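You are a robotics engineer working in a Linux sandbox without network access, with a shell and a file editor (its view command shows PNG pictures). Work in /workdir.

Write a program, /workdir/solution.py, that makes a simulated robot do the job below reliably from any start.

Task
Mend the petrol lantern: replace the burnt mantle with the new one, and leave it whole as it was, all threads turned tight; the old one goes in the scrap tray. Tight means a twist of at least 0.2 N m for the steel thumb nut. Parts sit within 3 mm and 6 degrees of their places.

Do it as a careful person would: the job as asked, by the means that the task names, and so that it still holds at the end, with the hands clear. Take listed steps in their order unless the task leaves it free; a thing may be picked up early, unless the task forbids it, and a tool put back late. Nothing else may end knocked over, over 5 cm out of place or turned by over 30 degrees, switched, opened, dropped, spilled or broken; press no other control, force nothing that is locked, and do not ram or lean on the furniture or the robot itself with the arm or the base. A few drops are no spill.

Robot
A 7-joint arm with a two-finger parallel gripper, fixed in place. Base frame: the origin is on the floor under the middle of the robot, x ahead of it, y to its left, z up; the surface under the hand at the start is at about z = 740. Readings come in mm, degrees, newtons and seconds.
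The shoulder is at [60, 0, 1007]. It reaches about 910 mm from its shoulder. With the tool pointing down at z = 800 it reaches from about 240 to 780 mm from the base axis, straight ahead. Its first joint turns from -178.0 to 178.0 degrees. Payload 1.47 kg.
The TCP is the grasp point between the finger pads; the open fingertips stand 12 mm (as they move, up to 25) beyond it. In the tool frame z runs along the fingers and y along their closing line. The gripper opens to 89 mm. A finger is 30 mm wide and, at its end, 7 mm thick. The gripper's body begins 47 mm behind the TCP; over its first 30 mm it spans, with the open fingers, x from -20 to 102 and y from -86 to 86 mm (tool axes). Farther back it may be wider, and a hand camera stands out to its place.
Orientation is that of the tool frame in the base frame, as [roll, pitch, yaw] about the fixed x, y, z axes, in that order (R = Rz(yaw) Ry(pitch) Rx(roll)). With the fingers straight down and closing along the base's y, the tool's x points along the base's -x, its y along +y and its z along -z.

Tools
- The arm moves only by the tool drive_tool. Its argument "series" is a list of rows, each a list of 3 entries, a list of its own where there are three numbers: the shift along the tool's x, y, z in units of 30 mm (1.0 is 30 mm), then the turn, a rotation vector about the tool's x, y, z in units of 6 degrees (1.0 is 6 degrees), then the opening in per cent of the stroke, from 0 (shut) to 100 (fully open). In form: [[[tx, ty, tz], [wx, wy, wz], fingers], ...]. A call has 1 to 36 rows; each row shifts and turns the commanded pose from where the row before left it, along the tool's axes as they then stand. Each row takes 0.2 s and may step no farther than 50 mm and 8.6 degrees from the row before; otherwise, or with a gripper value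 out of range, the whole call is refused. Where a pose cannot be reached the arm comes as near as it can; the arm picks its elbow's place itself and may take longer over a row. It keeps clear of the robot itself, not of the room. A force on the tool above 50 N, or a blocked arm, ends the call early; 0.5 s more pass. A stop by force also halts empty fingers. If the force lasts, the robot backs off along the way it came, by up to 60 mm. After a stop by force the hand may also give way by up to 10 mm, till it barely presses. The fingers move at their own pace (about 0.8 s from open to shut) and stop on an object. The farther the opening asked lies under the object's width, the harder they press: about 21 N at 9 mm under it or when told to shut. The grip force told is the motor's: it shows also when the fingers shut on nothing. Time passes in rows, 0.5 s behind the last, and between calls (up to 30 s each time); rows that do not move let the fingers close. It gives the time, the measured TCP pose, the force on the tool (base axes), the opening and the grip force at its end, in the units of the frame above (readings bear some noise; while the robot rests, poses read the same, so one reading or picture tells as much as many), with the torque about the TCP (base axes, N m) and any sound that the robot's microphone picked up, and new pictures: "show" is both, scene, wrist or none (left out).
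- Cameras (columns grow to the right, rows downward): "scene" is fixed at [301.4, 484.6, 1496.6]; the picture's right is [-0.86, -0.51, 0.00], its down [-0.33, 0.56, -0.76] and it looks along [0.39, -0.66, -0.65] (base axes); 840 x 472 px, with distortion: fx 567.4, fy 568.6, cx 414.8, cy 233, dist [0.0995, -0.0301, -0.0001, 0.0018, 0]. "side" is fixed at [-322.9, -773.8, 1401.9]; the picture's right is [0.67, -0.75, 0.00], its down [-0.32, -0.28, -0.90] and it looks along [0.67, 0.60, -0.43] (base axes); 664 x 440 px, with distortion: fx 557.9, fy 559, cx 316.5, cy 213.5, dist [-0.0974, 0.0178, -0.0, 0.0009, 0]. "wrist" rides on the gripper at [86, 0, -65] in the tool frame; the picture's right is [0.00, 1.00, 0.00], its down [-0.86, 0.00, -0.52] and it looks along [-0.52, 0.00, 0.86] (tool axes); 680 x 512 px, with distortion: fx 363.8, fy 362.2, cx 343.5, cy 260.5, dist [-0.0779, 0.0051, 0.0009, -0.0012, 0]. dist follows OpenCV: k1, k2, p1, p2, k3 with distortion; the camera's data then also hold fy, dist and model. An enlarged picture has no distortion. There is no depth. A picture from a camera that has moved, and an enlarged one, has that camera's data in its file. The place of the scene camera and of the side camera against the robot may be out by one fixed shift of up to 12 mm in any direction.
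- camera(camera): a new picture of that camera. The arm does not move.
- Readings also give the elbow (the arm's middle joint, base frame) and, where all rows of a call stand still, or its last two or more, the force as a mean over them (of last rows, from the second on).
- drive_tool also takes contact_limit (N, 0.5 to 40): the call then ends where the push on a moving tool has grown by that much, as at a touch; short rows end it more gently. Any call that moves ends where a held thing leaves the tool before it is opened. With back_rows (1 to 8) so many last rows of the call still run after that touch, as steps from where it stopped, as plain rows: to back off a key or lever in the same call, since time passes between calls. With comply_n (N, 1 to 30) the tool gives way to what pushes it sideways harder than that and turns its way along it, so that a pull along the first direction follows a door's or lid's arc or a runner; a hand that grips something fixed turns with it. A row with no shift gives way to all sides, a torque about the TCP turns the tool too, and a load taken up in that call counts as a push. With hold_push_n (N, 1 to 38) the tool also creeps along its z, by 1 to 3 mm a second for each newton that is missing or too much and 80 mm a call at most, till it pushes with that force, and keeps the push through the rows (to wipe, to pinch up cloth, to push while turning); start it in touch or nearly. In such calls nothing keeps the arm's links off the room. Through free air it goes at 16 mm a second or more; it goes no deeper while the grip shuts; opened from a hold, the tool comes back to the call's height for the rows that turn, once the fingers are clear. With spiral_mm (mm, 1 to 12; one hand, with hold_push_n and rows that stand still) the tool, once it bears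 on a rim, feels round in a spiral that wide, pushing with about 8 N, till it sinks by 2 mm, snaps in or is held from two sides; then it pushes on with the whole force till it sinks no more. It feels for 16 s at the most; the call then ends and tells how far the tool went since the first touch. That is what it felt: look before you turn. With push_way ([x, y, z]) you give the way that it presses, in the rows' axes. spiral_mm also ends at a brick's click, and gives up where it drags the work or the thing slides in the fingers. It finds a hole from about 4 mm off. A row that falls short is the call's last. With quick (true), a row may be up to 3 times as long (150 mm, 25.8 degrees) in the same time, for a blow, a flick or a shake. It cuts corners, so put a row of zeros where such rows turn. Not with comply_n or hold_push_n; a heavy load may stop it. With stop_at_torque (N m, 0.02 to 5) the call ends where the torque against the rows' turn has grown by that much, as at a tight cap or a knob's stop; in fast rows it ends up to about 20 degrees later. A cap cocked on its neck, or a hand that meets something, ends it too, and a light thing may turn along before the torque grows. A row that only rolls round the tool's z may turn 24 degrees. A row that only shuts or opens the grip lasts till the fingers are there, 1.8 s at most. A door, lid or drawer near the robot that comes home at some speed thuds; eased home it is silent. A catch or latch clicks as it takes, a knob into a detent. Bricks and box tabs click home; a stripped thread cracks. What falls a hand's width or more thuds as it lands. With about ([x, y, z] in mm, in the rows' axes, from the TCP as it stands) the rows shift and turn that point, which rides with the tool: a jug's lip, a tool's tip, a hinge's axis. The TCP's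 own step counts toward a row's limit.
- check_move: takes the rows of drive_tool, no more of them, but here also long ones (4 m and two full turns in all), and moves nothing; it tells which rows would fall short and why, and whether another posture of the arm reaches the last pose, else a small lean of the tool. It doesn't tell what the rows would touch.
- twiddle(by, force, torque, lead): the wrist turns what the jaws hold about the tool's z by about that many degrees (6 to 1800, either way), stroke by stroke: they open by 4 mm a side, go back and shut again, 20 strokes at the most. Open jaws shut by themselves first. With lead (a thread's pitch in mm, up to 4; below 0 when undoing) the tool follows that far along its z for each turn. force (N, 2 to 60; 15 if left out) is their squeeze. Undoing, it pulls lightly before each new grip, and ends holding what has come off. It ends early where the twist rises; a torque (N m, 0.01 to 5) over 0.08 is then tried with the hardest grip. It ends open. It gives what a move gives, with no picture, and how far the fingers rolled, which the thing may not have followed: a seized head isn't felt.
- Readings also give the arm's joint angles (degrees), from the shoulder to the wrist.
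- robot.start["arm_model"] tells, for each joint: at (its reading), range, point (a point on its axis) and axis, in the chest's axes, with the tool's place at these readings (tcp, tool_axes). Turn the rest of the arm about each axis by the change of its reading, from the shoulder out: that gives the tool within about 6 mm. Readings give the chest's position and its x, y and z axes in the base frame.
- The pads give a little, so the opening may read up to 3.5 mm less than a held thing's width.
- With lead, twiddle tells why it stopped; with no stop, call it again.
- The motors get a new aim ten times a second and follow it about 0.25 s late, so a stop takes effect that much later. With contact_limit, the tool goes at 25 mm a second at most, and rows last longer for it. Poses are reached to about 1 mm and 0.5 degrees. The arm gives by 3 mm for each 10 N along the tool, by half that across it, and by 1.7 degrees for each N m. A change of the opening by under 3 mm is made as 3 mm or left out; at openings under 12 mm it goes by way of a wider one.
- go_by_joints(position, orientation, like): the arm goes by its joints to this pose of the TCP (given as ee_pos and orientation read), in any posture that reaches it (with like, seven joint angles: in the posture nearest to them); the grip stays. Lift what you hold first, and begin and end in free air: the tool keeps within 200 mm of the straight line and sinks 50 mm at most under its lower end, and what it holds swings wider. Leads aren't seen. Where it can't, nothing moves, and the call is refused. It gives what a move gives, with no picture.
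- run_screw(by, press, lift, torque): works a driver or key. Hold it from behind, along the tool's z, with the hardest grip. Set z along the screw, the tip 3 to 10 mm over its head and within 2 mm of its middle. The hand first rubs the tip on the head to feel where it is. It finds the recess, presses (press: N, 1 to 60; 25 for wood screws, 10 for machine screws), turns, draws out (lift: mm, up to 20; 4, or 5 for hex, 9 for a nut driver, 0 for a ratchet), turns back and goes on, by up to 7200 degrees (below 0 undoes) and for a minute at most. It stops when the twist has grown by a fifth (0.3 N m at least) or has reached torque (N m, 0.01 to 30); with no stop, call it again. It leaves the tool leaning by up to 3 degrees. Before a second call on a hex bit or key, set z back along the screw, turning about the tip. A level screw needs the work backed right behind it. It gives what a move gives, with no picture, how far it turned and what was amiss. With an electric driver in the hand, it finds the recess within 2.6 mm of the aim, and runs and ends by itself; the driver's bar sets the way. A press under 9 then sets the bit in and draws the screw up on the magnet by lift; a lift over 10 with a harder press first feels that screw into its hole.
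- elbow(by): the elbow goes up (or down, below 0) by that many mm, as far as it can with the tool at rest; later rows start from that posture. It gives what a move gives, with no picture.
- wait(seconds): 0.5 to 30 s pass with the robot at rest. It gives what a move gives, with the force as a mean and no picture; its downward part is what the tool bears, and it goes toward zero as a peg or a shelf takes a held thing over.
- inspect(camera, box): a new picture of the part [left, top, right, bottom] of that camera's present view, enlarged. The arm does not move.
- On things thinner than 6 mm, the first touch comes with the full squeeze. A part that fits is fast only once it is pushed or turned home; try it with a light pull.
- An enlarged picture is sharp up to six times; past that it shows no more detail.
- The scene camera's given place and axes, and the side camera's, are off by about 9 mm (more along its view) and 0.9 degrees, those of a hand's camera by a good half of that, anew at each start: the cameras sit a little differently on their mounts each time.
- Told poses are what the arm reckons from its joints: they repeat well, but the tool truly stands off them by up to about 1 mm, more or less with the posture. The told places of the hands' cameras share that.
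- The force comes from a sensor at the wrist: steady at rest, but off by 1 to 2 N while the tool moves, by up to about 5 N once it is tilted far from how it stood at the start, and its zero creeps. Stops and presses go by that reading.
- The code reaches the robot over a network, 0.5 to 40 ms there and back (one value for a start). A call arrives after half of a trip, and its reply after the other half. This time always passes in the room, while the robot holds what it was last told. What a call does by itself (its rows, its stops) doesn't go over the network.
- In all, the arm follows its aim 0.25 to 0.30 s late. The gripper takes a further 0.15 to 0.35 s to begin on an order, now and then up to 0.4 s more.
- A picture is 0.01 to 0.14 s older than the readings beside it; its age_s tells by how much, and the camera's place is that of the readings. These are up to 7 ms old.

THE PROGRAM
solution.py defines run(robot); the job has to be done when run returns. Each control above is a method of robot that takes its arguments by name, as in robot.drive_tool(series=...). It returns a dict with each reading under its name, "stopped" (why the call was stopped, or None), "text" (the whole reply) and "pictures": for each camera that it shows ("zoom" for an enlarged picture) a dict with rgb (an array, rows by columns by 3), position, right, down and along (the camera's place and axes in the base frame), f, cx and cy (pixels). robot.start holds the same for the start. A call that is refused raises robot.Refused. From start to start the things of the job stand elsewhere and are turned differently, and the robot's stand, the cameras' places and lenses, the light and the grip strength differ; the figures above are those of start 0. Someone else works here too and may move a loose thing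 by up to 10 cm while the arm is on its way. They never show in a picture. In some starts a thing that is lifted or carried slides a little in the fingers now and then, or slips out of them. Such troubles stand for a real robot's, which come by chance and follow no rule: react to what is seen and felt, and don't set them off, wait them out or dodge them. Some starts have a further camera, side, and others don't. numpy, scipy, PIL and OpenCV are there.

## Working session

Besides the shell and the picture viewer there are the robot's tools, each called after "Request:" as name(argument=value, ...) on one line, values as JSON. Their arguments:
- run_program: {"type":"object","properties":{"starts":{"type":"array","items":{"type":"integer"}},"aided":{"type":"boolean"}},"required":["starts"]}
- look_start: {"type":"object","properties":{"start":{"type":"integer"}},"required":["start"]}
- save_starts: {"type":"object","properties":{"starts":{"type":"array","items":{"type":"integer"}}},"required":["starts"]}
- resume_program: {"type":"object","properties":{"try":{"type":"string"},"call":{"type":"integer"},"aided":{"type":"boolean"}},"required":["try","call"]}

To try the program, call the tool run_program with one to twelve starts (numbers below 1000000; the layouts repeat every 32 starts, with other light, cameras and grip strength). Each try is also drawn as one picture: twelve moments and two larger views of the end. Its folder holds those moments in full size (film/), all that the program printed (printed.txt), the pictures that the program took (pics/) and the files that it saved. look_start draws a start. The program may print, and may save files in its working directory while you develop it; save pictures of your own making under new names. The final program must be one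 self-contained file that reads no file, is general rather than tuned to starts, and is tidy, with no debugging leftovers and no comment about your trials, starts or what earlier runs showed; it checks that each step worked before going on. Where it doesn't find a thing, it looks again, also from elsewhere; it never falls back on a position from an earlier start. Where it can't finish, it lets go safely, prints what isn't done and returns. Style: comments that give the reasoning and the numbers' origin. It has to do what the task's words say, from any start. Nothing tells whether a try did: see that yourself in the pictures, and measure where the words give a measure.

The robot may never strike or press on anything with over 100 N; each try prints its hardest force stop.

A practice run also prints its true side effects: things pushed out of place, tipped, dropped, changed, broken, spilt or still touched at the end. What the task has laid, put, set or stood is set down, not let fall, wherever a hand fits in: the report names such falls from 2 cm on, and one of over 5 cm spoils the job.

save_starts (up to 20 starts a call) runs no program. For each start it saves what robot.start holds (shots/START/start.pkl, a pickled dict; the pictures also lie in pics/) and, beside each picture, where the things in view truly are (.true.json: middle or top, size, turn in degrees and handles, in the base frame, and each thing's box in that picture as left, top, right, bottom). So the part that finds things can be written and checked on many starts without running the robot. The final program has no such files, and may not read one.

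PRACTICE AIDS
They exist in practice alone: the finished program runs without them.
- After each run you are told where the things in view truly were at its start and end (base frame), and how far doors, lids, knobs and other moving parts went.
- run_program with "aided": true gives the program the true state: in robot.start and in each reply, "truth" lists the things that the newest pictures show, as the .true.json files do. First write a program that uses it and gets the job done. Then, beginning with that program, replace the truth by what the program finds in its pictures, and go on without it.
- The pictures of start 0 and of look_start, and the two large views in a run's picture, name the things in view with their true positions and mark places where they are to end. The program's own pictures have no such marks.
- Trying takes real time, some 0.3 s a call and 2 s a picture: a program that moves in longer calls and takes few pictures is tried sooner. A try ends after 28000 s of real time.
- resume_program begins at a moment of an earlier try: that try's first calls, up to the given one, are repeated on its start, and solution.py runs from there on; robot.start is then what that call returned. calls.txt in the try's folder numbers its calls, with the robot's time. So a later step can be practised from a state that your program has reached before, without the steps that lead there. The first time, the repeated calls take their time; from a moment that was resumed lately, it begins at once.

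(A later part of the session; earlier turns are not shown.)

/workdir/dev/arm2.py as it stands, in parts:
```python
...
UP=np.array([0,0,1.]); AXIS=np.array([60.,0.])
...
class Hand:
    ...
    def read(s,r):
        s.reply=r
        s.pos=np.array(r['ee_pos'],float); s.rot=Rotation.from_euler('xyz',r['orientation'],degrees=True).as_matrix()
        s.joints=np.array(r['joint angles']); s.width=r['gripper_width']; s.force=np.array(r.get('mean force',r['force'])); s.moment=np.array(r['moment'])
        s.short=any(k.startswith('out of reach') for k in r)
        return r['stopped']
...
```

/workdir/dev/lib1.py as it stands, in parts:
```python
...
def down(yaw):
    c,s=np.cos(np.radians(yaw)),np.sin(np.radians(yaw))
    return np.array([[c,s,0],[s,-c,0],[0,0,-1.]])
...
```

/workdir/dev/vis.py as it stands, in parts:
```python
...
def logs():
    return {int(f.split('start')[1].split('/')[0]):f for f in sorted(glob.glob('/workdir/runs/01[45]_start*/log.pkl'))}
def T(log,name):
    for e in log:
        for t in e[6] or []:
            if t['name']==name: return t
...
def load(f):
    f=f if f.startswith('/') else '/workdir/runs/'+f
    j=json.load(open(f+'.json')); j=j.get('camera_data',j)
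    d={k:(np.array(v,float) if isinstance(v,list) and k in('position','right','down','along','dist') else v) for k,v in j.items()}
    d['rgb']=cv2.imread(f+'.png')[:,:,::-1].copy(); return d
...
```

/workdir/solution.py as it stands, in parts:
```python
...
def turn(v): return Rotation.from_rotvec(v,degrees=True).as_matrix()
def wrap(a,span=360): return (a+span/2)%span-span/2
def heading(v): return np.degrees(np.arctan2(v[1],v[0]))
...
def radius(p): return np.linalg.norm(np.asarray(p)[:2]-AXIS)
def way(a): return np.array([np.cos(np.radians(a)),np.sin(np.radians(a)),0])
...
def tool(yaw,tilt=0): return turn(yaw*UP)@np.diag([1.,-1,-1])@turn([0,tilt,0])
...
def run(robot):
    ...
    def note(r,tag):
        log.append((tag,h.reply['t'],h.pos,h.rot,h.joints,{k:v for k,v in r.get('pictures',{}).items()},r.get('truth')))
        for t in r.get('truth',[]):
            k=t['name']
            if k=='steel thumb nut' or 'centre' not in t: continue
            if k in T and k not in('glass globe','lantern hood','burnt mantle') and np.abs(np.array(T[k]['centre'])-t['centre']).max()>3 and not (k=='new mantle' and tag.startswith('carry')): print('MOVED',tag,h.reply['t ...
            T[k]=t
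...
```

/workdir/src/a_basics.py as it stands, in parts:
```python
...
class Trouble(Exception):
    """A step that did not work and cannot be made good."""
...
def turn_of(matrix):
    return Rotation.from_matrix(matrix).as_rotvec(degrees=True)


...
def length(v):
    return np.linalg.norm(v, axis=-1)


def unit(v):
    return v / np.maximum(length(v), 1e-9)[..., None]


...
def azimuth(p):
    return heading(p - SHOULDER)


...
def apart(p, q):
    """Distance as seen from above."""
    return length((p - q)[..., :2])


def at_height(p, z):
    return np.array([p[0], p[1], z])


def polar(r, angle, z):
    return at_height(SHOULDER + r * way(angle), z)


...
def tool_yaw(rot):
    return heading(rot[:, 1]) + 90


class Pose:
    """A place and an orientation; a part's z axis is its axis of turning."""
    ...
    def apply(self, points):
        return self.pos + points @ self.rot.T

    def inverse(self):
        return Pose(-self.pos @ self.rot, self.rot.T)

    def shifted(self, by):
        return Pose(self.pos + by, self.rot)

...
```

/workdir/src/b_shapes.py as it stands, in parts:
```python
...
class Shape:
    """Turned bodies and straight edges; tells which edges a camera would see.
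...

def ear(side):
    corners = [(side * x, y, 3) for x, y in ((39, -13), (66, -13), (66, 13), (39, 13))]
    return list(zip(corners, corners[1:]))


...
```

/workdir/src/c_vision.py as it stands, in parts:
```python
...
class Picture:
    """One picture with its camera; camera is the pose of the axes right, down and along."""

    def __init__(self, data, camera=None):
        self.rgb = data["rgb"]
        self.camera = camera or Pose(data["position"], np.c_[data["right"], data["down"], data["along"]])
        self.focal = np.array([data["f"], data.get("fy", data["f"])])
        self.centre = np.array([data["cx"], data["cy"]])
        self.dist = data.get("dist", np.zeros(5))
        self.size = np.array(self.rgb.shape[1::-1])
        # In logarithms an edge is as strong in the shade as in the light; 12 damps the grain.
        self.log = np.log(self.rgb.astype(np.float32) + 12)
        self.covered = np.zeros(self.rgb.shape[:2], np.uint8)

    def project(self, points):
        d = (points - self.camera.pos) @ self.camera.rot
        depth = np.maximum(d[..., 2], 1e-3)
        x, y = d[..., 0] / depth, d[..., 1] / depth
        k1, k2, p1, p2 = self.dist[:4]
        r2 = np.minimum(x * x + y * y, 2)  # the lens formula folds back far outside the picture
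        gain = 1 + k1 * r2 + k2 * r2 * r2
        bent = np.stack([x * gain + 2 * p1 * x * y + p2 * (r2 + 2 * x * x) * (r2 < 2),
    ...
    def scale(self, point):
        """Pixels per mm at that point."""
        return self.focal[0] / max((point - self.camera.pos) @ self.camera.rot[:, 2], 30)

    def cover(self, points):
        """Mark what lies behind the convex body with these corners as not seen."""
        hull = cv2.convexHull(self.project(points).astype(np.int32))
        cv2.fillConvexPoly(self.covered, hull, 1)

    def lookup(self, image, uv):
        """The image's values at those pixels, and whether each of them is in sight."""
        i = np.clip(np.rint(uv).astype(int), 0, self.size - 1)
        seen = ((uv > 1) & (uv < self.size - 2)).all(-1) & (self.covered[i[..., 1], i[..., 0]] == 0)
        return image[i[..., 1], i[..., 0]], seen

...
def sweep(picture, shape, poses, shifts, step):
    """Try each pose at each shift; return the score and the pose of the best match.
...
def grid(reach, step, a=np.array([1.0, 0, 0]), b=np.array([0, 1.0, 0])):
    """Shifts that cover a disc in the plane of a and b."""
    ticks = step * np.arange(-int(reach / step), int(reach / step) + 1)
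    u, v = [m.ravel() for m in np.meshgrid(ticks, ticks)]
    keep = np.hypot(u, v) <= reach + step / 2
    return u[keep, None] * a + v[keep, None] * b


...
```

```bash
cd /workdir && cat > dev/t6.py <<'E'
exec(open('/workdir/dev/vis.py').read())
M=pickle.load(open('/workdir/dev/mounts.pkl','rb'))
def tints(log): return np.stack([log[...,0]-log[...,1]-.6*(log[...,1]-log[...,2]),log[...,0]-log[...,2],log.mean(-1)],-1)
for s,f in logs().items():
    log=pickle.load(open(f,'rb')); mp,mr,mid,yaw=M[s]
    pics=[Picture(e[5]['wrist'],Pose(e[2],e[3])@Pose(mp,mr)) for e in log if e[0]=='survey']
    out=[]
    for pic in pics[-2:-1] if len(pics)>2 else pics[:1]:
        t=tints(cv2.GaussianBlur(pic.log,(0,0),1.2)); ref=np.median(t.reshape(-1,3),0); t=t-ref
        def at(P):
            v,seen=pic.lookup(t,pic.project(np.array(P,float))); return v if seen.all() else None
        az=azimuth(mid); pts=np.array([polar(r,az+a,740) for r in range(400,520,8) for a in np.arange(-28,-14,.7)]); w=pic.lookup(t,pic.project(pts))[0]
        B=T(log,'mantle block'); 
        print(s,'ref',ref,'wood',np.percentile(w,2,0),np.percentile(w,98,0),'M',at(T(log,'new mantle')['centre']),'T',at(T(log,'lamp scrap')['top']),'B',B and at(np.array(B['centre'])+[15,0,0]),'cap',at(mid+45*UP))
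E
python3 dev/t6.py
```

```text
13 ref [-0.03  0.45  4.59] wood [-0.01 -0.01 -0.04] [0.03 0.08 0.15] M [ 0.01 -0.39  0.46] T [ 0.01 -0.54 -0.48] B [ 0.14  0.03 -0.48] cap None
14 ref [0.   0.45 4.86] wood [-0.   -0.01 -0.04] [0.02 0.08 0.2 ] M [ 0.01 -0.37  0.45] T [ 0.29 -0.09 -0.47] B [ 0.12  0.05 -0.43] cap [ 0.59  0.13 -0.12]
2 ref [-0.04  0.44  4.61] wood [-0.01 -0.01 -0.06] [0.02 0.08 0.18] M [ 0.   -0.41  0.5 ] T [ 0.03 -0.53 -0.44] B [ 0.12  0.08 -0.47] cap [ 0.66  0.24 -0.18]
32 ref [-0.02  0.39  4.88] wood [-0.01 -0.36 -0.9 ] [0.03 0.08 0.07] M [ 0.03 -0.36 -0.92] T [ 0.01 -0.53 -0.57] B [ 0.14  0.03 -0.55] cap [ 0.79  0.49 -0.44]
33 ref [-0.    0.46  4.56] wood [-0.11 -0.49 -0.86] [0.06 0.07 0.15] M [ 0.   -0.42  0.46] T [ 0.01 -0.51 -0.59] B [ 0.13  0.08 -0.51] cap [ 0.75  0.48 -0.39]
35 ref [-0.05  0.37  4.93] wood [-0.01 -0.37 -0.72] [0.14 0.13 0.06] M [ 0.01 -0.4   0.24] T [ 0.01 -0.51 -0.55] B [ 0.11  0.01 -0.57] cap [ 0.71  0.31 -0.34]
36 ref [-0.02  0.46  4.71] wood [-0.01 -0.31 -0.88] [0.03 0.07 0.12] M [ 0.01 -0.4   0.33] T [ 0.   -0.53 -0.57] B [ 0.11  0.07 -0.47] cap [ 0.76  0.53 -0.43]
37 ref [-0.02  0.47  4.74] wood [-0.01 -0.36 -0.84] [0.03 0.05 0.15] M [ 0.01 -0.4   0.33] T [ 0.01 -0.14 -1.03] B [ 0.14  0.02 -0.55] cap [ 0.73  0.4  -0.37]
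39 ref [-0.02  0.43  4.89] wood [-0.01 -0.3  -0.97] [0.03 0.07 0.08] M [ 0.   -0.42  0.38] T [ 0.01 -0.52 -0.51] B [ 0.13  0.04 -0.51] cap [ 0.78  0.52 -0.43]
40 ref [-0.04  0.41  4.77] wood [-0.01 -0.34 -0.91] [0.03 0.07 0.1 ] M [ 0.   -0.41  0.44] T [ 0.01 -0.53 -0.5 ] B [ 0.11  0.07 -0.55] cap [ 0.7   0.37 -0.32]
41 ref [-0.01  0.4   4.85] wood [-0.02 -0.29 -0.94] [0.03 0.08 0.08] M [-0.   -0.39  0.32] T [ 0.02 -0.52 -0.56] B [ 0.14  0.03 -0.53] cap [ 0.73  0.41 -0.38]
42 ref [-0.02  0.43  4.72] wood [-0.01 -0.3  -0.92] [0.04 0.07 0.08] M [ 0.03 -0.33 -0.85] T [ 0.   -0.52 -0.56] B [ 0.12  0.06 -0.53] cap [ 0.78  0.52 -0.44]
43 ref [-0.04  0.39  4.81] wood [-0.   -0.39 -0.93] [0.1  0.11 0.36] M [ 0.   -0.39  0.31] T [ 0.   -0.36 -1.11] B [ 0.14  0.   -0.55] cap [ 0.78  0.51 -0.45]
50 ref [-0.02  0.41  4.86] wood [-0.01 -0.01 -0.16] [0.02 0.09 0.07] M [-0.   -0.42  0.43] T [ 0.01 -0.51 -0.59] B [ 0.12  0.07 -0.55] cap [ 0.7   0.29 -0.32]
57 ref [0.02 0.53 4.67] wood [-0.   -0.   -0.56] [0.1  0.12 0.04] M [ 0.   -0.38  0.37] T [ 0.01 -0.52 -0.53] B [ 0.13  0.01 -0.56] cap None
```

```bash
cd /workdir && python3 - <<'E'
s=open('src/b_shapes.py').read()
i=s.index("def ear(side):")
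s=s[:i]+'''def ear(side, z):
    corners = [(side * x, y, z) for x, y in ((39, -13), (66, -13), (66, 13), (39, 13))]
    return list(zip(corners, corners[1:]))


def raised(profile, by):
    return [(r, z + by) for r, z in profile]


# The sizes were measured in close-ups of the parts. Each part's origin is the middle of its
# foot. The lantern's x axis runs through its two posts, which end in M6 studs.
POST_X, PLATE_Z, BURNER_Z, PIN_Z, HOOD_Z, NUT_Z, STUD_Z = 53.0, 105, 119, 139, 189, 192, 206
NUT_BODY = [(6.75, 0), (6.75, 7), (12.5, 7.5), (12.5, 17.3), (11.9, 18), (3.3, 18)], (2, 3, 4, 5)
HOOD_BODY = [(41, 0), (41, 4.4), (16.8, 19), (16.8, 40), (21, 40), (21, 43.2), (14, 46.5), (0, 48)], (1, 2, 5)
MANTLE_BODY = [(10, 0), (10, 12), (13, 18), (13, 34), (11, 40), (6.5, 44.5), (0, 46)], (0, 1)
EAR_HOLE = [(3.7, 3), (3.6, 3)], (1,)
PLATE = [(61, 101), (61, PLATE_Z), (0, PLATE_Z)], (1,)
RING = [(34, PLATE_Z), (34, 111), (31, 111)], (1, 2)
PIN = [(10.5, PLATE_Z), (10.5, 118), (9.5, BURNER_Z), (5, BURNER_Z), (5, 137.5), (3.5, PIN_Z), (0, PIN_Z)], (1, 4, 5)
POST = [(5.25, PLATE_Z), (5.25, 188), (4.5, HOOD_Z), (0, HOOD_Z)], (1, 2)
STUD = [(3, NUT_Z), (3, 205), (2, STUD_Z), (0, STUD_Z)], (2,)

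NUT = Shape([(0, *NUT_BODY)])
HOOD = Shape([(0, *HOOD_BODY), (-POST_X, *EAR_HOLE), (POST_X, *EAR_HOLE)], ear(-1, 3) + ear(1, 3))
GLOBE = Shape([(0, [(29, 0), (29, 82), (26.5, 82)], (0, 1, 2))], glass=True)
MANTLE = Shape([(0, *MANTLE_BODY)])


def lantern_shape(hood, nut_sides, mantle):
    """The lantern as it looks with these parts on it; the glass is too faint to count."""
    bodies, lines = [(0, *PLATE)], []
    for side in (-1, 1):
        bodies.append((side * POST_X, raised(NUT_BODY[0], NUT_Z), NUT_BODY[1]) if side in nut_sides
                      else (side * POST_X, *STUD))
        if hood:
            lines += ear(side, NUT_Z)
        else:
            bodies.append((side * POST_X, *POST))
    if hood:
        bodies.append((0, raised(HOOD_BODY[0], HOOD_Z), HOOD_BODY[1]))
    else:
        bodies += [(0, *RING), (0, raised(MANTLE_BODY[0], BURNER_Z), ()) if mantle else (0, *PIN)]
    return Shape(bodies, lines)
'''
open('src/b_shapes.py','w').write(s)
s=open('src/c_vision.py').read()
s=s.replace('''    def __init__(self, data, camera=None):
''','''    def __init__(self, data, camera=None, wood=0.0):
''').replace('''        self.covered = np.zeros(self.rgb.shape[:2], np.uint8)
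''','''        self.covered = np.zeros(self.rgb.shape[:2], np.uint8)
        self.wood = wood

    def tints(self):
        """Redness, warmth and lightness of each pixel, less those of the table's wood."""
        r, g, b = np.moveaxis(cv2.GaussianBlur(self.log, (0, 0), 1.0), 2, 0)
        # With the weight 0.6, wood and grey both have a redness of zero.
        return np.dstack([r - g - 0.6 * (g - b), r - b, (r + g + b) / 3]) - self.wood
''')
s+='''

def match(picture, shape, poses, shifts, step, freedom, frame=np.eye(3)):
    """A sweep, finer ones round its result, and the final fit."""
    score, pose = sweep(picture, shape, poses, shifts, step)
    free = [axis for axis, f in zip(frame.T, freedom[:3]) if f >= 1][:2]
    while step > 0.8:
        step /= 2
        near = [sum(c * axis for c, axis in zip(cs, free))
                for cs in itertools.product(step * np.arange(-3, 4), repeat=len(free))]
        turns = [turn(sign * step * 1.5 * axis) for axis, f in zip(frame.T, freedom[3:]) if f >= 1
                 for sign in (-2, -1, 1, 2)]
        score, pose = sweep(picture, shape, [pose] + [Pose(pose.pos, t @ pose.rot) for t in turns],
                            np.array(near), step)
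    return refine(picture, shape, pose, freedom, frame)


# ---------------------------------------------------------------- finding things by colour

# Against the wood, the red paint has a redness of 0.6 to 0.8, the mantle a warmth of -0.4 and a
# lightness of 0.3 to 0.5, the tray -0.5 for both. The limits lie about half way.
def is_red(t):
    return t[..., 0] > 0.3


def is_grey(t):
    return (t[..., 1] < -0.2) & (t[..., 0] < 0.2)


def is_white(t):
    return is_grey(t) & (t[..., 2] > -0.15)


def is_dark(t):
    return is_grey(t) & (t[..., 2] < -0.25)


def is_wood(t):
    return (np.abs(t[..., 0]) < 0.1) & (np.abs(t[..., 1]) < 0.2) & (t[..., 2] > -0.35)


def ring(r, z, n=16):
    return r * way(np.arange(n) * 360 / n) + z * UP


# What is expected at which points round a thing's foot.
LANTERN_COLOURS = [(np.vstack([ring(12, 234, 4), ring(30, 199, 8)]), is_red), (ring(64, 35), is_red),
                   (ring(115, 0), lambda t: ~is_red(t))]
TRAY_COLOURS = [(np.vstack([ring(20, 15, 6), ring(46, 22)]), is_dark), (ring(100, 15, 24), is_wood)]
MANTLE_COLOURS = [(ring(5, 20, 5), is_white), (ring(42, 10), is_wood), (ring(38, 20), lambda t: ~is_white(t))]


def find_colours(pictures, pattern, around, reach, least):
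    """The places on the table, best first, at which the pattern scores at least that much."""
    places = at_height(around, TABLE) + grid(reach, 6)
    score = np.ones(len(places))
    tints = [picture.tints() for picture in pictures]
    for points, test in pattern:
        hits = count = 0
        for picture, tint in zip(pictures, tints):
            value, seen = picture.lookup(tint, picture.project(places[:, None] + points))
            hits, count = hits + (test(value) & seen).sum(1), count + seen.sum(1)
        places, score = places[hits > 0], (score * hits / np.maximum(count, 0.6 * len(points)))[hits > 0]
    found = []
    while len(found) < 4 and len(score) and score.max() >= least:
        near = apart(places, places[score.argmax()]) < 70
        found.append(places[near & (score >= 0.9 * score.max())].mean(0))
        score[near] = 0
    return found
'''
open('src/c_vision.py','w').write(s)
E
cat > src/d_hand.py <<'E'


# ---------------------------------------------------------------- the arm and its hand

class Dropped(Exception):
    """The part that was held has left the jaws."""


TRANSIT = 1040.0  # at this height the fingers clear the leaflet and a held globe clears the studs
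REACH = 640.0     # from shoulder to wrist; the arm model gives 649 with the elbow straight


def wrist_of(pos, rot):
    """The wrist lies 247 behind the TCP and 76 to the shoulder's side of the tool's axis."""
    z = rot[..., 2]
    back = pos - 247 * z
    towards = SHOULDER - back
    return back + 76 * unit(towards - (towards * z).sum(-1)[..., None] * z)


def overhead(pos, rot):
    """The place at transit height over pos, drawn in as far as the reach demands."""
    high = pos + np.maximum(TRANSIT - pos[..., 2:], 0) * UP
    wrist = wrist_of(high, rot)
    allowed = np.sqrt(np.maximum((REACH - 5) ** 2 - (wrist[..., 2] - SHOULDER[2]) ** 2, 0))
    return high - np.maximum(radius(wrist) - allowed, 0)[..., None] * way(azimuth(wrist))


def box(xs, ys, zs):
    return np.array(list(itertools.product(xs, ys, zs)), float)


class Hand:
    """Turns wanted poses into rows for drive_tool and takes the wrist camera's pictures."""

    def __init__(self, robot):
        self.robot = robot
        self.opening = STROKE
        self.load = None  # the part that is being carried
        self.wood = 0.0   # the table's tints in this camera
        self.read(robot.start)
        self.lens = Picture(robot.start["pictures"]["wrist"])
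        self.told_mount = self.mount = self.pose.inverse() @ self.lens.camera

    def read(self, reply):
        rot = Rotation.from_euler("xyz", reply["orientation"], degrees=True).as_matrix()
        self.pose = Pose(reply["ee_pos"], rot)
        self.last_joint = reply["joint angles"][6]
        self.width = reply["gripper_width"]
        self.force = np.array(reply["force"])
        self.twist = np.array(reply["moment"]) @ rot[:, 2]
        return reply["stopped"]

    def row(self, shift=(0, 0, 0), spin=(0, 0, 0)):
        return [[float(x) / 30 for x in shift], [float(x) / 6 for x in spin], 100 * self.opening / STROKE]

    def drive(self, rows, **limits):
        """Run the rows. True if one of the limits ended them; any other stop is trouble."""
        for first in range(0, len(rows), 36):
            stopped = self.read(self.robot.drive_tool(series=rows[first:first + 36], **limits))
            if self.load and self.width < self.load.width - 8:
                part, self.load = self.load, None
                part.pose = Pose(at_height(self.pose.pos, TABLE))
                raise Dropped(part)
            if stopped and not limits:
                raise Trouble(f"the arm was stopped: {stopped}")
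            if stopped:
                return True
        return False

    def move(self, goal, step=40.0, **limits):
        """A straight move that turns the way round which the last joint (+-175) allows."""
        here = self.pose
        swing = wrap(tool_yaw(goal.rot) - tool_yaw(here.rot))
        last_joint = self.last_joint + wrap(azimuth(goal.pos) - azimuth(here.pos)) - swing
        if abs(last_joint) > 168 and abs(swing) > 5:
            swing += 360 * np.sign(last_joint)
        lean = turn_of(here.rot.T @ turn(-swing * UP) @ goal.rot)
        shift = goal.pos - here.pos
        n = int(np.ceil(max(length(shift) / step, (abs(swing) + length(lean)) / 8, 1)))
        rots = [turn(swing * i / n * UP) @ here.rot @ turn(lean * i / n) for i in range(n + 1)]
        rows = [self.row(shift @ a / n, turn_of(a.T @ b)) for a, b in zip(rots, rots[1:])]
        return self.drive(rows + [self.row()], **limits)

    def settle(self, goal, within=0.3):
        """A move ends up to 1 mm off, so small ones follow until the reading agrees."""
        for _ in range(4):
            miss = goal.pos - self.pose.pos
            askew = length(turn_of(self.pose.rot.T @ goal.rot))
            if length(miss * [1, 1, 0.5]) < within and askew < within:
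                return
            self.move(goal)
        if length(goal.pos - self.pose.pos) > 4:
            raise Trouble("the arm does not reach a pose")

    def shift(self, by, step, **limits):
        n = max(1, int(np.ceil(length(by) / step)))
        return self.drive([self.row(by @ self.pose.rot / n)] * n + [self.row()], **limits)

    def roll(self, angle, step=24.0, **limits):
        """Turn about the tool's axis; above zero is clockwise as seen from above."""
        n = max(1, int(np.ceil(abs(angle) / step)))
        return self.drive([self.row(spin=(0, 0, angle / n))] * n, **limits)

    def grip(self, opening):
        self.opening = opening
        self.drive([self.row()])

    def rise(self):
        if self.pose.pos[2] < TRANSIT - 5:
            self.move(Pose(overhead(self.pose.pos, self.pose.rot), self.pose.rot))

    def travel(self, goal):
        """Up, across and down again."""
        self.rise()
        self.move(Pose(overhead(goal.pos, goal.rot), goal.rot))
        if goal.pos[2] < TRANSIT:
            self.move(goal)

    def unfold(self, goal):
        """Go by the joints into the plain posture: elbow up, forearm and wrist not twisted."""
        angles = Rotation.from_matrix(goal.rot).as_euler("xyz", degrees=True)
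        self.read(self.robot.go_by_joints(position=goal.pos.tolist(), orientation=angles.tolist(),
                                          like=[float(azimuth(goal.pos)), 0, 0, 90, 0, 60, 0]))

    def look(self, point=None, half=None):
        """The whole view, or an enlarged one that spans half to either side of the point."""
        camera = self.lens.camera = self.pose @ self.mount
        if point is None:
            data = self.robot.camera(camera="wrist")["pictures"]["wrist"]
        else:
            size = np.minimum(half * self.lens.scale(point) * np.array([1, 0.85]), self.lens.size / 2)
            middle = np.clip(self.lens.project(point), size, self.lens.size - size)
            corners = [int(x) for x in np.r_[middle - size, middle + size]]
            data = self.robot.inspect(camera="wrist", box=corners)["pictures"]["zoom"]
        picture = Picture(data, camera, self.wood)
        for side in (-1, 1):  # each finger's tip, and the thicker part and the links behind it
            for thick, end in ((8, 26), (14, 9), (40, -14)):
                ys = side * (self.width / 2 + np.array([0, thick]))
                picture.cover(self.pose.apply(box((-16, 16), ys, (-45, end))))
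        return picture
E
cat > src/e_table.py <<'E'


# ---------------------------------------------------------------- room on the table

def gap(beside, above):
    """Signed distance from an upright prism, given that from its side and from its top."""
    return np.hypot(np.maximum(beside, 0), np.maximum(above, 0)) + np.minimum(np.maximum(beside, above), 0)


def hand_balls(opening):
    """The hand as balls (x, y, z, radius) in the tool frame; the fingertips come first."""
    y = opening / 2
    tips = [(x, s * (y + 4), 19, 6) for x in (-10, 10) for s in (-1, 1)]
    pairs = [(0, y + 7, -3, 14), (0, y + 22, -35, 22), (0, 28, -85, 40), (84, 20, -68, 24)]
    middle = [(45, 0, -72, 25), (0, 0, -140, 45), (0, 0, -195, 45), (0, 0, -247, 55)]
    return np.array(tips + [(x, s * y, z, r) for x, y, z, r in pairs for s in (-1, 1)] + middle, float)


def back_off(rot):
    """The 50 mm from a grasp to the place where the hand waits and looks."""
    return 50 * unit(UP - rot[..., 2])


class Table:
    """A map of where the bare table top has been seen; all else counts as an obstacle."""

    CELL, HALF = 5, 700
    LOW, TALL = 32, 265  # the heights of the mantle's block and of the leaflet

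    def __init__(self, middle):
        ticks = np.arange(-self.HALF, self.HALF + 1, self.CELL)
        self.middle = at_height(middle, TABLE)
        self.cells = self.middle + box(ticks, ticks, [0]).reshape(len(ticks), len(ticks), 3)
        self.bare = np.zeros(self.cells.shape[:2], bool)

    def add(self, picture):
        tint, seen = picture.lookup(picture.tints(), picture.project(self.cells))
        self.clear(seen & is_wood(tint))

    def clear_round(self, point, r):
        """Take a thing off the map that is known by its own shape and place."""
        self.clear(apart(self.cells, point) < r)

    def clear(self, cells):
        def distance(mask):
            return self.CELL * cv2.distanceTransform((~mask).astype(np.uint8), cv2.DIST_L2, 5)

        self.bare |= cells
        blocked = distance(distance(self.bare) > 7) < 8  # without specks of grain
        # What is over 140 wide is not the tray or the block, but the leaflet or the table's end.
        # The leaflet stands behind the work; the table's near edge lies within 480 of the robot.
        wide = blocked & (distance(distance(~blocked) > 70) < 100)
        self.to_any, self.to_wide = distance(blocked), distance(wide)
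        self.to_tall = distance(wide & (radius(self.cells) > 480))

    def at(self, field, points):
        i = np.rint((points - self.middle + self.HALF)[..., :2] / self.CELL).astype(int)
        i = np.clip(i, 0, len(field) - 1)
        return field[i[..., 0], i[..., 1]]

    def gaps(self, points, posts):
        """Distances to the nearest obstacle; posts are further ones, as (place, radius, height)."""
        z = points[..., 2] - TABLE
        gaps = [gap(self.at(self.to_any, points), z - self.LOW),
                gap(self.at(self.to_tall, points), z - self.TALL)]
        return np.min(gaps + [gap(apart(points, p) - r, z - top) for p, r, top in posts], 0)

    def costs(self, poses, opening, posts):
        """How ill each tool pose and the way down to it suit; 0 is 25 mm of room all round."""
        pos, rot = np.array([p.pos for p in poses]), np.array([p.rot for p in poses])
        balls = hand_balls(opening)
        radii = np.r_[balls[:, 3], 60, 55, 55]
        wait = pos + back_off(rot)
        top = overhead(wait, rot)
        room, far = np.inf, False
        for here in [pos] + [wait + (top - wait) * s for s in (0, 0.25, 0.5, 0.75)]:
            wrist = wrist_of(here, rot)
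            forearm = [wrist + unit(SHOULDER - wrist) * s for s in (0, 70, 140)]
            centres = np.concatenate([here[:, None] + np.einsum("nij,bj->nbi", rot, balls[:, :3]),
                                      np.stack(forearm, 1)], 1)
            gaps = self.gaps(centres, posts)
            gaps[:, 4:] = np.minimum(gaps[:, 4:], centres[:, 4:, 2] - TABLE + 15)
            room = np.minimum(room, gaps - radii)
            far = far | (length(wrist - SHOULDER) > REACH) | (radius(wrist) < 200)
        # Keep the last joint off its stops; a tilted hand uses up some of its range.
        twist = np.abs(wrap(heading(rot[:, :, 1]) + 90 - azimuth(pos)))
        far = far | (twist > np.where(rot[:, 2, 2] < -0.85, 145, 110))
        return (np.maximum(25 - room, 0) ** 2).sum(1) / 100 + np.where(far, np.inf, 0)
E
cat > src/f_job.py <<'E'


# ---------------------------------------------------------------- the job

class Part:
    """A loose part of the lantern and how it is handled."""

    def __init__(self, name, shape, size, width, opening, grip_z, colour, seat, entry, hover, side=0):
        self.name, self.shape, self.colour, self.side = name, shape, colour, side
        self.radius, self.height = size
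        self.width, self.opening = width, opening  # between the jaws, shut and open
        self.grip_z = grip_z                       # the TCP's height over the part's foot
        self.seat = Pose([side * POST_X, 0, seat])  # its place on the lantern
        self.entry, self.hover = entry, hover      # over the seat: first touch, and last look
        self.fitted = True
        self.pose = None  # where it was last seen
        self.held = None  # its pose in the tool frame

    @property
    def upright(self):
        return self.pose.lean < 30

    @property
    def middle(self):
        return self.pose.apply(self.height / 2 * UP)


# The fingertips stand 25 beyond the TCP. The grips put them 10 over a nut's foot, where they
# clear the hood as they circle; 12 under the rim of the hood's cap; and about 25 under the tops
# of globe and mantle. A nut is let go where its thread begins, six turns of 1 mm over its seat.
NUT_TURNS = 6


def new_nut(side):
    return Part("nut", NUT, (13, 18), 24.5, 40, 35.5, is_grey, NUT_Z + NUT_TURNS, 8, 26, side)


def new_mantle(name, colour):
    return Part(name, MANTLE, (13, 46), 26, 46, 44, colour, BURNER_Z, 20, 42)


FIT = 0.4  # the share of its edges at which a shape counts as found


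class Job:
    def __init__(self, robot):
        self.robot, self.hand = robot, Hand(robot)
        self.nuts = [new_nut(-1), new_nut(1)]
        self.hood = Part("hood", HOOD, (66, 48), 42, 60, 52, is_red, HOOD_Z, 17, 47)
        self.globe = Part("globe", GLOBE, (29, 82), 58, 78, 76, None, PLATE_Z, 6, 75)
        self.burnt, self.mantle = new_mantle("burnt mantle", is_dark), new_mantle("new mantle", is_white)
        self.mantle.fitted = False
        self.parts = self.nuts + [self.hood, self.globe, self.burnt, self.mantle]
        self.lantern = self.table = self.tray = None
        self.sightings = []

    # ------------------------------------------------------------ looking about

    def look_down_on(self, point, half, z=TRANSIT + 5):
        """A picture from over the point; a tilt of 31 makes the camera look straight down."""
        point = polar(max(radius(point), 300), azimuth(point), point[2])
        rot = tool(azimuth(point), np.clip((radius(point) - 350) / 5, 0, 31))
        self.hand.travel(Pose(overhead(at_height(point, z), rot), rot))
        return self.hand.look(point, half) if half else self.hand.look()

    def overview(self, around):
        """Three views from 440 over the table, each with the tool's pose."""
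        views = []
        for offset in (18, 0, -18):
            bearing = azimuth(around) + offset
            goal = Pose(polar(np.clip(radius(around), 480, 620), bearing, 1180), tool(bearing, 31))
            if views:
                self.hand.move(goal)
            else:
                self.hand.rise()
                self.hand.unfold(goal)
            views.append((self.hand.look(), self.hand.pose))
        self.hand.wood = np.median([p.tints()[::4, ::4] + p.wood for p, _ in views], (0, 1, 2))
        for picture, _ in views:
            picture.wood = self.hand.wood
        return views

    def survey(self):
        """Find the lantern, correct the camera by it, and map the table round it."""
        ahead = polar(550, azimuth(self.hand.pose.pos), TABLE)
        first = [Picture(data) for data in self.robot.start["pictures"].values()]
        guesses = find_colours(first, LANTERN_COLOURS, ahead, 750, 0.1)[:2]
        for guess in guesses + [polar(550, azimuth(ahead) + a, TABLE) for a in (0, 50, -50)]:
            views = self.overview(guess)
            found = find_colours([p for p, _ in views], LANTERN_COLOURS, guess, 500, 0.15)
            if found and apart(found[0], guess) > 120:
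                views = self.overview(found[0])
            if found and self.find_lantern(found[0]):
                break
        else:
            raise Trouble("the lantern is not to be seen")
        self.calibrate()
        self.table = Table(self.lantern.pos)
        for picture, pose in views:
            picture.camera = pose @ self.hand.mount
            self.table.add(picture)
        self.table.clear_round(self.lantern.pos, 100)
        self.views = [p for p, _ in views]

    def lantern_now(self):
        return lantern_shape(self.hood.fitted, [n.side for n in self.nuts if n.fitted],
                             self.burnt.fitted or self.mantle.fitted)

    def find_lantern(self, near):
        """Look for the lantern from above, whichever way it is turned."""
        picture = self.look_down_on(at_height(near, TABLE + NUT_Z), 130, z=1130)
        before = self.lantern.yaw if self.lantern else azimuth(near) + 90
        poses = [Pose(near, turn((before + a) * UP)) for a in range(-90, 90, 5)]
        share, pose = match(picture, self.lantern_now(), poses, grid(32, 2.5), 2.5, (5, 5, 8, 0, 0, 3))
        if share >= 0.6 * FIT:
            self.lantern = Pose(at_height(pose.pos, TABLE), pose.rot)
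        return share >= 0.6 * FIT

    def calibrate(self):
        """The camera sits up to 10 mm off its told place. Seen from four sides the nuts show where."""
        hand, shape, views = self.hand, self.lantern_now(), []
        bearing = azimuth(self.lantern.pos)
        skew = wrap(self.lantern.yaw + 90 - bearing, 180)
        for twist, z in ((-150, 1045), (-30, 1080), (30, 1040), (150, 1070)):
            rot = tool(bearing + np.clip(skew + twist, -150, 150))
            hand.travel(Pose(overhead(at_height(self.lantern.pos, z) - 20 * rot[:, 0], rot), rot))
            views.append((hand.look(self.lantern.apply(NUT_Z * UP), 110), hand.pose))
        for reach, heights in ((25, (-8, 0, 8)), (4, (0,))):
            self.sightings = []
            for picture, pose in views:
                picture.camera = pose @ hand.mount
                poses = [self.lantern.shifted(z * UP) for z in heights]
                seen = match(picture, shape, poses, grid(reach, 2), 2, (5, 5, 8, 0, 0, 2))[1]
                for nut in self.nuts:
                    self.sight_nut(nut.side, picture, pose, seen.apply([nut.side * POST_X, 0, NUT_Z]))
            places = self.adjust_mount()
            line = places[1] - places[-1]
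            self.lantern = Pose(at_height(places[-1] + line / 2, TABLE), turn(heading(line) * UP))

    def sight_nut(self, key, picture, pose, near):
        share, nut = match(picture, NUT, [Pose(near)], grid(3, 0.7), 0.7, (5, 5, 5, 0, 0, 0))
        if share >= FIT:
            self.sightings.append((key, pose, picture.camera.inverse().apply(nut.apply(18 * UP))))

    def adjust_mount(self):
        """The camera's place on the hand at which all rays to the same nut meet on its top."""
        hand, top = self.hand, TABLE + NUT_Z + 18
        keys = sorted({key for key, _, _ in self.sightings})
        if min(sum(key == side for key, _, _ in self.sightings) for side in (-1, 1)) < 2:
            raise Trouble("the nuts are not to be seen")

        def unpack(x):
            mount = Pose(hand.told_mount.pos + x[:3], turn(x[3:6]) @ hand.told_mount.rot)
            return mount, {key: at_height(p, top) for key, p in zip(keys, x[6:].reshape(-1, 2))}

        def misses(x):
            # Each miss is divided by what is to be expected: 0.15 for a ray, and the given
            # 5 mm and 0.5 degrees for the camera.
            mount, places = unpack(x)
            rays = []
            for key, pose, seen in self.sightings:
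                p = (pose @ mount).inverse().apply(places[key])
                rays += list(p[:2] - seen[:2] * p[2] / seen[2])
            spacing = apart(places[1], places[-1]) - 2 * POST_X
            return np.r_[np.array(rays) / 0.15, spacing / 0.05, x[:3] / 5, x[3:6] / 0.5]

        first = {key: (pose @ hand.mount).apply(seen)[:2] for key, pose, seen in self.sightings}
        x = np.r_[np.zeros(6), np.ravel([first[key] for key in keys])]
        for loss in ("linear", "soft_l1"):
            x = least_squares(misses, x, loss=loss, f_scale=2).x
        hand.mount, places = unpack(x)
        return places

    def sight_lantern(self, picture):
        """Correct the lantern's pose from a close view. False if it is not where it was."""
        share, pose = match(picture, self.lantern_now(), [self.lantern], grid(5, 1), 1, (1, 1, 0.3, 0, 0, 1))
        if share >= 0.75 * FIT:
            self.lantern = Pose(at_height(pose.pos, TABLE), pose.rot)
        return share >= 0.75 * FIT

    def seek_lantern(self):
        """The lantern has been moved, or the view was bad: look for it afresh."""
        last = self.lantern.pos
        pictures = [self.look_down_on(last, None, z=1150)]
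        pattern = LANTERN_COLOURS if self.hood.fitted else LANTERN_COLOURS[1:]
        if not any(self.find_lantern(p) for p in find_colours(pictures, pattern, last, 200, 0.1) + [last]):
            raise Trouble("the lantern is no longer to be seen")

    def find_on_table(self, picture, part, reach):
        """Look for the part within reach of its last place, standing or on its side."""
        last = part.middle
        step = max(1.0, 2.5 / picture.scale(last))
        stances = [([turn((part.pose.yaw + a) * UP) for a in range(-90, 90, 6)] if part is self.hood
                    else [np.eye(3)], part.height / 2)]
        if part.shape is MANTLE:
            stances.append(([turn(a * UP) @ turn([0, 90, 0]) for a in range(0, 360, 12)], part.radius))
        best = (0, None)
        tints = picture.tints()
        for rots, z in stances:
            middle, shifts = at_height(last, TABLE + z), grid(reach, step)
            tint, keep = picture.lookup(tints, picture.project(middle + shifts))
            if part.colour:
                spot = 0.4 * part.height * UP + 7 * way(0) if part.shape is NUT else 0
                keep &= part.colour(picture.lookup(tints, picture.project(middle + shifts + spot))[0])
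            for other in self.nuts:
                if part.shape is NUT and other is not part and other.pose and not other.fitted:
                    keep &= apart(middle + shifts, other.pose.pos) > 20
            if keep.any():
                poses = [Pose(middle - part.height / 2 * rot[:, 2], rot) for rot in rots]
                freedom = (3, 3, 0.3, 0, 0, 5 if len(rots) > 1 else 0)
                found = match(picture, part.shape, poses, shifts[keep], step, freedom)
                best = max(best, found, key=lambda f: f[0])
        if best[0] >= FIT:
            part.pose = best[1]
        return best[0] >= FIT

    def seek(self, part, places=()):
        """Look down on these places, then round the part's last place and round the lantern."""
        places = list(places) or [at_height(part.middle, TABLE)]
        places += list(places[0] + ring(170, 0, 6)) + list(self.lantern.pos + ring(260, 0, 8))
        for place in places:
            if 250 < radius(place) < 950:
                picture = self.look_down_on(place, 170)
                self.table.add(picture)
                part.pose = Pose(place, turn(part.pose.yaw * UP) if part.pose else np.eye(3))
                if self.find_on_table(picture, part, 170):
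                    self.table.clear_round(part.middle, 28)
                    return
        raise Trouble(f"the {part.name} is not to be found")

    def find_mantle(self):
        places = find_colours(self.views, MANTLE_COLOURS, self.lantern.pos, 480, 0.2)
        self.seek(self.mantle, [p for p in places if apart(p, self.lantern.pos) > 80] or [self.lantern.pos])

    def find_tray(self):
        for attempt in range(3):
            found = find_colours(self.views, TRAY_COLOURS, self.lantern.pos, 480, 0.3)
            if found:
                self.tray = found[0]
                return
            around = polar(radius(self.lantern.pos), azimuth(self.lantern.pos) + 25 * (-1) ** attempt, TABLE)
            self.views = [p for p, _ in self.overview(around)]
        raise Trouble("the scrap tray is not to be seen")

    # ------------------------------------------------------------ choosing poses

    def posts(self, but):
        """The lantern and the loose parts as upright cylinders: (place, radius, height)."""
        posts = [(self.lantern.pos, 78, 110), (self.lantern.pos, 42, 237 if self.hood.fitted else 190)]
        posts += [(self.lantern.apply(nut.seat.pos), 14, 210) for nut in self.nuts]
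        return posts + [(p.middle, max(p.radius, p.height / 2), p.height) for p in self.parts
                        if p.pose and not p.fitted and p is not but]

    def choose(self, part, poses, dislike):
        """The cost and index of the tool pose with the most room and the least dislike."""
        costs = self.table.costs(poses, part.opening, self.posts(part)) + dislike
        return costs.min(), costs.argmin()

    def grasps(self, part, pose):
        """The tool poses that could take the part off the table, and a dislike for each."""
        options = []
        if pose.lean < 30:
            yaws = pose.yaw + np.array([-90, 90]) if part is self.hood else np.arange(0, 360, 12)
            for yaw, tilt in itertools.product(yaws, (0, 8, 16, 24, 32, 40, 48)):
                # The middle of the pads, 10 beyond the TCP, stays at the same place on the part.
                rot = tool(yaw, tilt)
                options.append((Pose(pose.apply((part.grip_z - 10) * UP) - 10 * rot[:, 2], rot),
                                (tilt > 0) * 4 + tilt / 8 + abs(wrap(yaw - azimuth(pose.pos))) / 200))
        else:
            # A lying bulb, 13 over the table, is taken with the pads' lowest corner; that leaves
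            # 2 mm or more under the fingers. The jaws turn it if they come a little askew.
            bulb, axis = pose.apply(27 * UP), heading(pose.rot[:, 2])
            for end, skew, tilt in itertools.product((0, 180), (-14, 0, 14), (0, 15, 30, 40, 48, 60)):
                rot = tool(axis + end + skew, tilt)
                pad = np.array([-10 * np.sin(np.radians(tilt)), 0, 18.5])
                stands_up = end == 180 and tilt == 60 and skew == 0 and part is self.mantle
                options.append((Pose(bulb - rot @ pad, rot), 0 if stands_up else 6 + tilt / 15 + abs(skew) / 4))
        return [p for p, _ in options], np.array([d for _, d in options])

    def free_spots(self, part):
        """Places on the bare table, well away from its edges and from all other things."""
        bearing = azimuth(self.lantern.pos)
        spots = np.array([polar(r, bearing + a, TABLE) for r in range(340, 600, 30) for a in range(-60, 61, 4)])
        room = self.table.gaps(spots, self.posts(part)) - part.radius
        return spots[(room > 50) & (self.table.at(self.table.to_wide, spots) > part.radius + 70)]

    # ------------------------------------------------------------ taking and setting down

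    def close_on(self, part):
        """Shut the jaws and check by their width that the part is between them."""
        self.hand.grip(0)
        if abs(self.hand.width - part.width) > 4:
            self.hand.grip(part.opening)
            return False
        part.held = self.hand.pose.inverse() @ part.pose
        return True

    def take_from_table(self, part):
        hand = self.hand
        for attempt in range(8):
            poses, dislike = self.grasps(part, part.pose)
            cost, i = self.choose(part, poses, dislike)
            if not np.isfinite(cost):
                raise Trouble(f"the {part.name} lies out of reach")
            grasp, away = poses[i], back_off(poses[i].rot)
            hand.rise()
            hand.grip(part.opening)
            hand.travel(grasp.shifted(away))
            # One look on the way in and one with the jaws round it, in case it has been moved.
            for reach, within in ((20, 12), (6, 4)):
                before = part.pose
                seen = self.find_on_table(hand.look(part.middle, part.radius + reach + 22), part, reach)
                axis_turned = length(part.pose.rot[:, 2] - before.rot[:, 2]) > 0.2
                if not seen or axis_turned or apart(part.middle, before.apply(part.height / 2 * UP)) > within:
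                    break
                spin = wrap(part.pose.yaw - before.yaw, 180) if part is self.hood else 0
                moved = part.pose.apply(part.height / 2 * UP) - before.apply(part.height / 2 * UP)
                grasp = Pose(grasp.pos + moved * [1, 1, 0], turn(spin * UP) @ grasp.rot)
                if reach == 20:
                    hand.settle(grasp.shifted(away), 1)
                    if hand.move(grasp, 5, contact_limit=4):
                        break
            else:
                hand.settle(grasp, 0.4)
                if self.close_on(part):
                    self.measure_grasp(part)
                    hand.load = part
                    hand.shift(away, 10)
                    return
            hand.move(grasp.shifted(away), 15)
            self.seek(part)
        raise Trouble(f"the {part.name} could not be taken")

    def measure_grasp(self, part):
        """The part still rests on the table, so one picture tells how the jaws have shifted it."""
        picture = self.hand.look(part.middle, part.radius + 22)
        centred = part.pose.shifted(-self.hand.pose.rot[:, 1] * (part.held.apply(part.height / 2 * UP))[1])
        freedom = (1, 1, 0.2, 0, 0, 2 if part is self.hood else 0)
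        share, pose = match(picture, part.shape, [centred], grid(1.5, 0.5), 0.5, freedom)
        part.held = self.hand.pose.inverse() @ (pose if share >= 0.75 * FIT else centred)

    def lower(self, depth, limit):
        """Go down until something is touched; slowly, since a stop comes 0.25 s late."""
        return self.hand.shift(-depth * UP, 1.2, contact_limit=limit)

    def release(self, part):
        self.hand.load = None
        part.pose = self.hand.pose @ part.held
        self.hand.grip(part.opening)

    def set_down(self, part, goal):
        """From the waiting place go down to goal until the part stands, and let go of it."""
        hand = self.hand
        hand.settle(goal.shifted(back_off(goal.rot)), 2)
        touched = hand.move(goal.shifted(14 * UP), 5, contact_limit=4) or self.lower(20, 3)
        # A part that has slid up in the fingers stands lower than reckoned.
        if not touched and hand.pose.pos[2] > TABLE + 34:
            self.lower(hand.pose.pos[2] - TABLE - 30, 3)
        self.release(part)
        hand.move(hand.pose.shifted(back_off(goal.rot)), 15)

    def park(self, part):
        """Stand the held part on a free spot. A lying one that cannot be stood up from this
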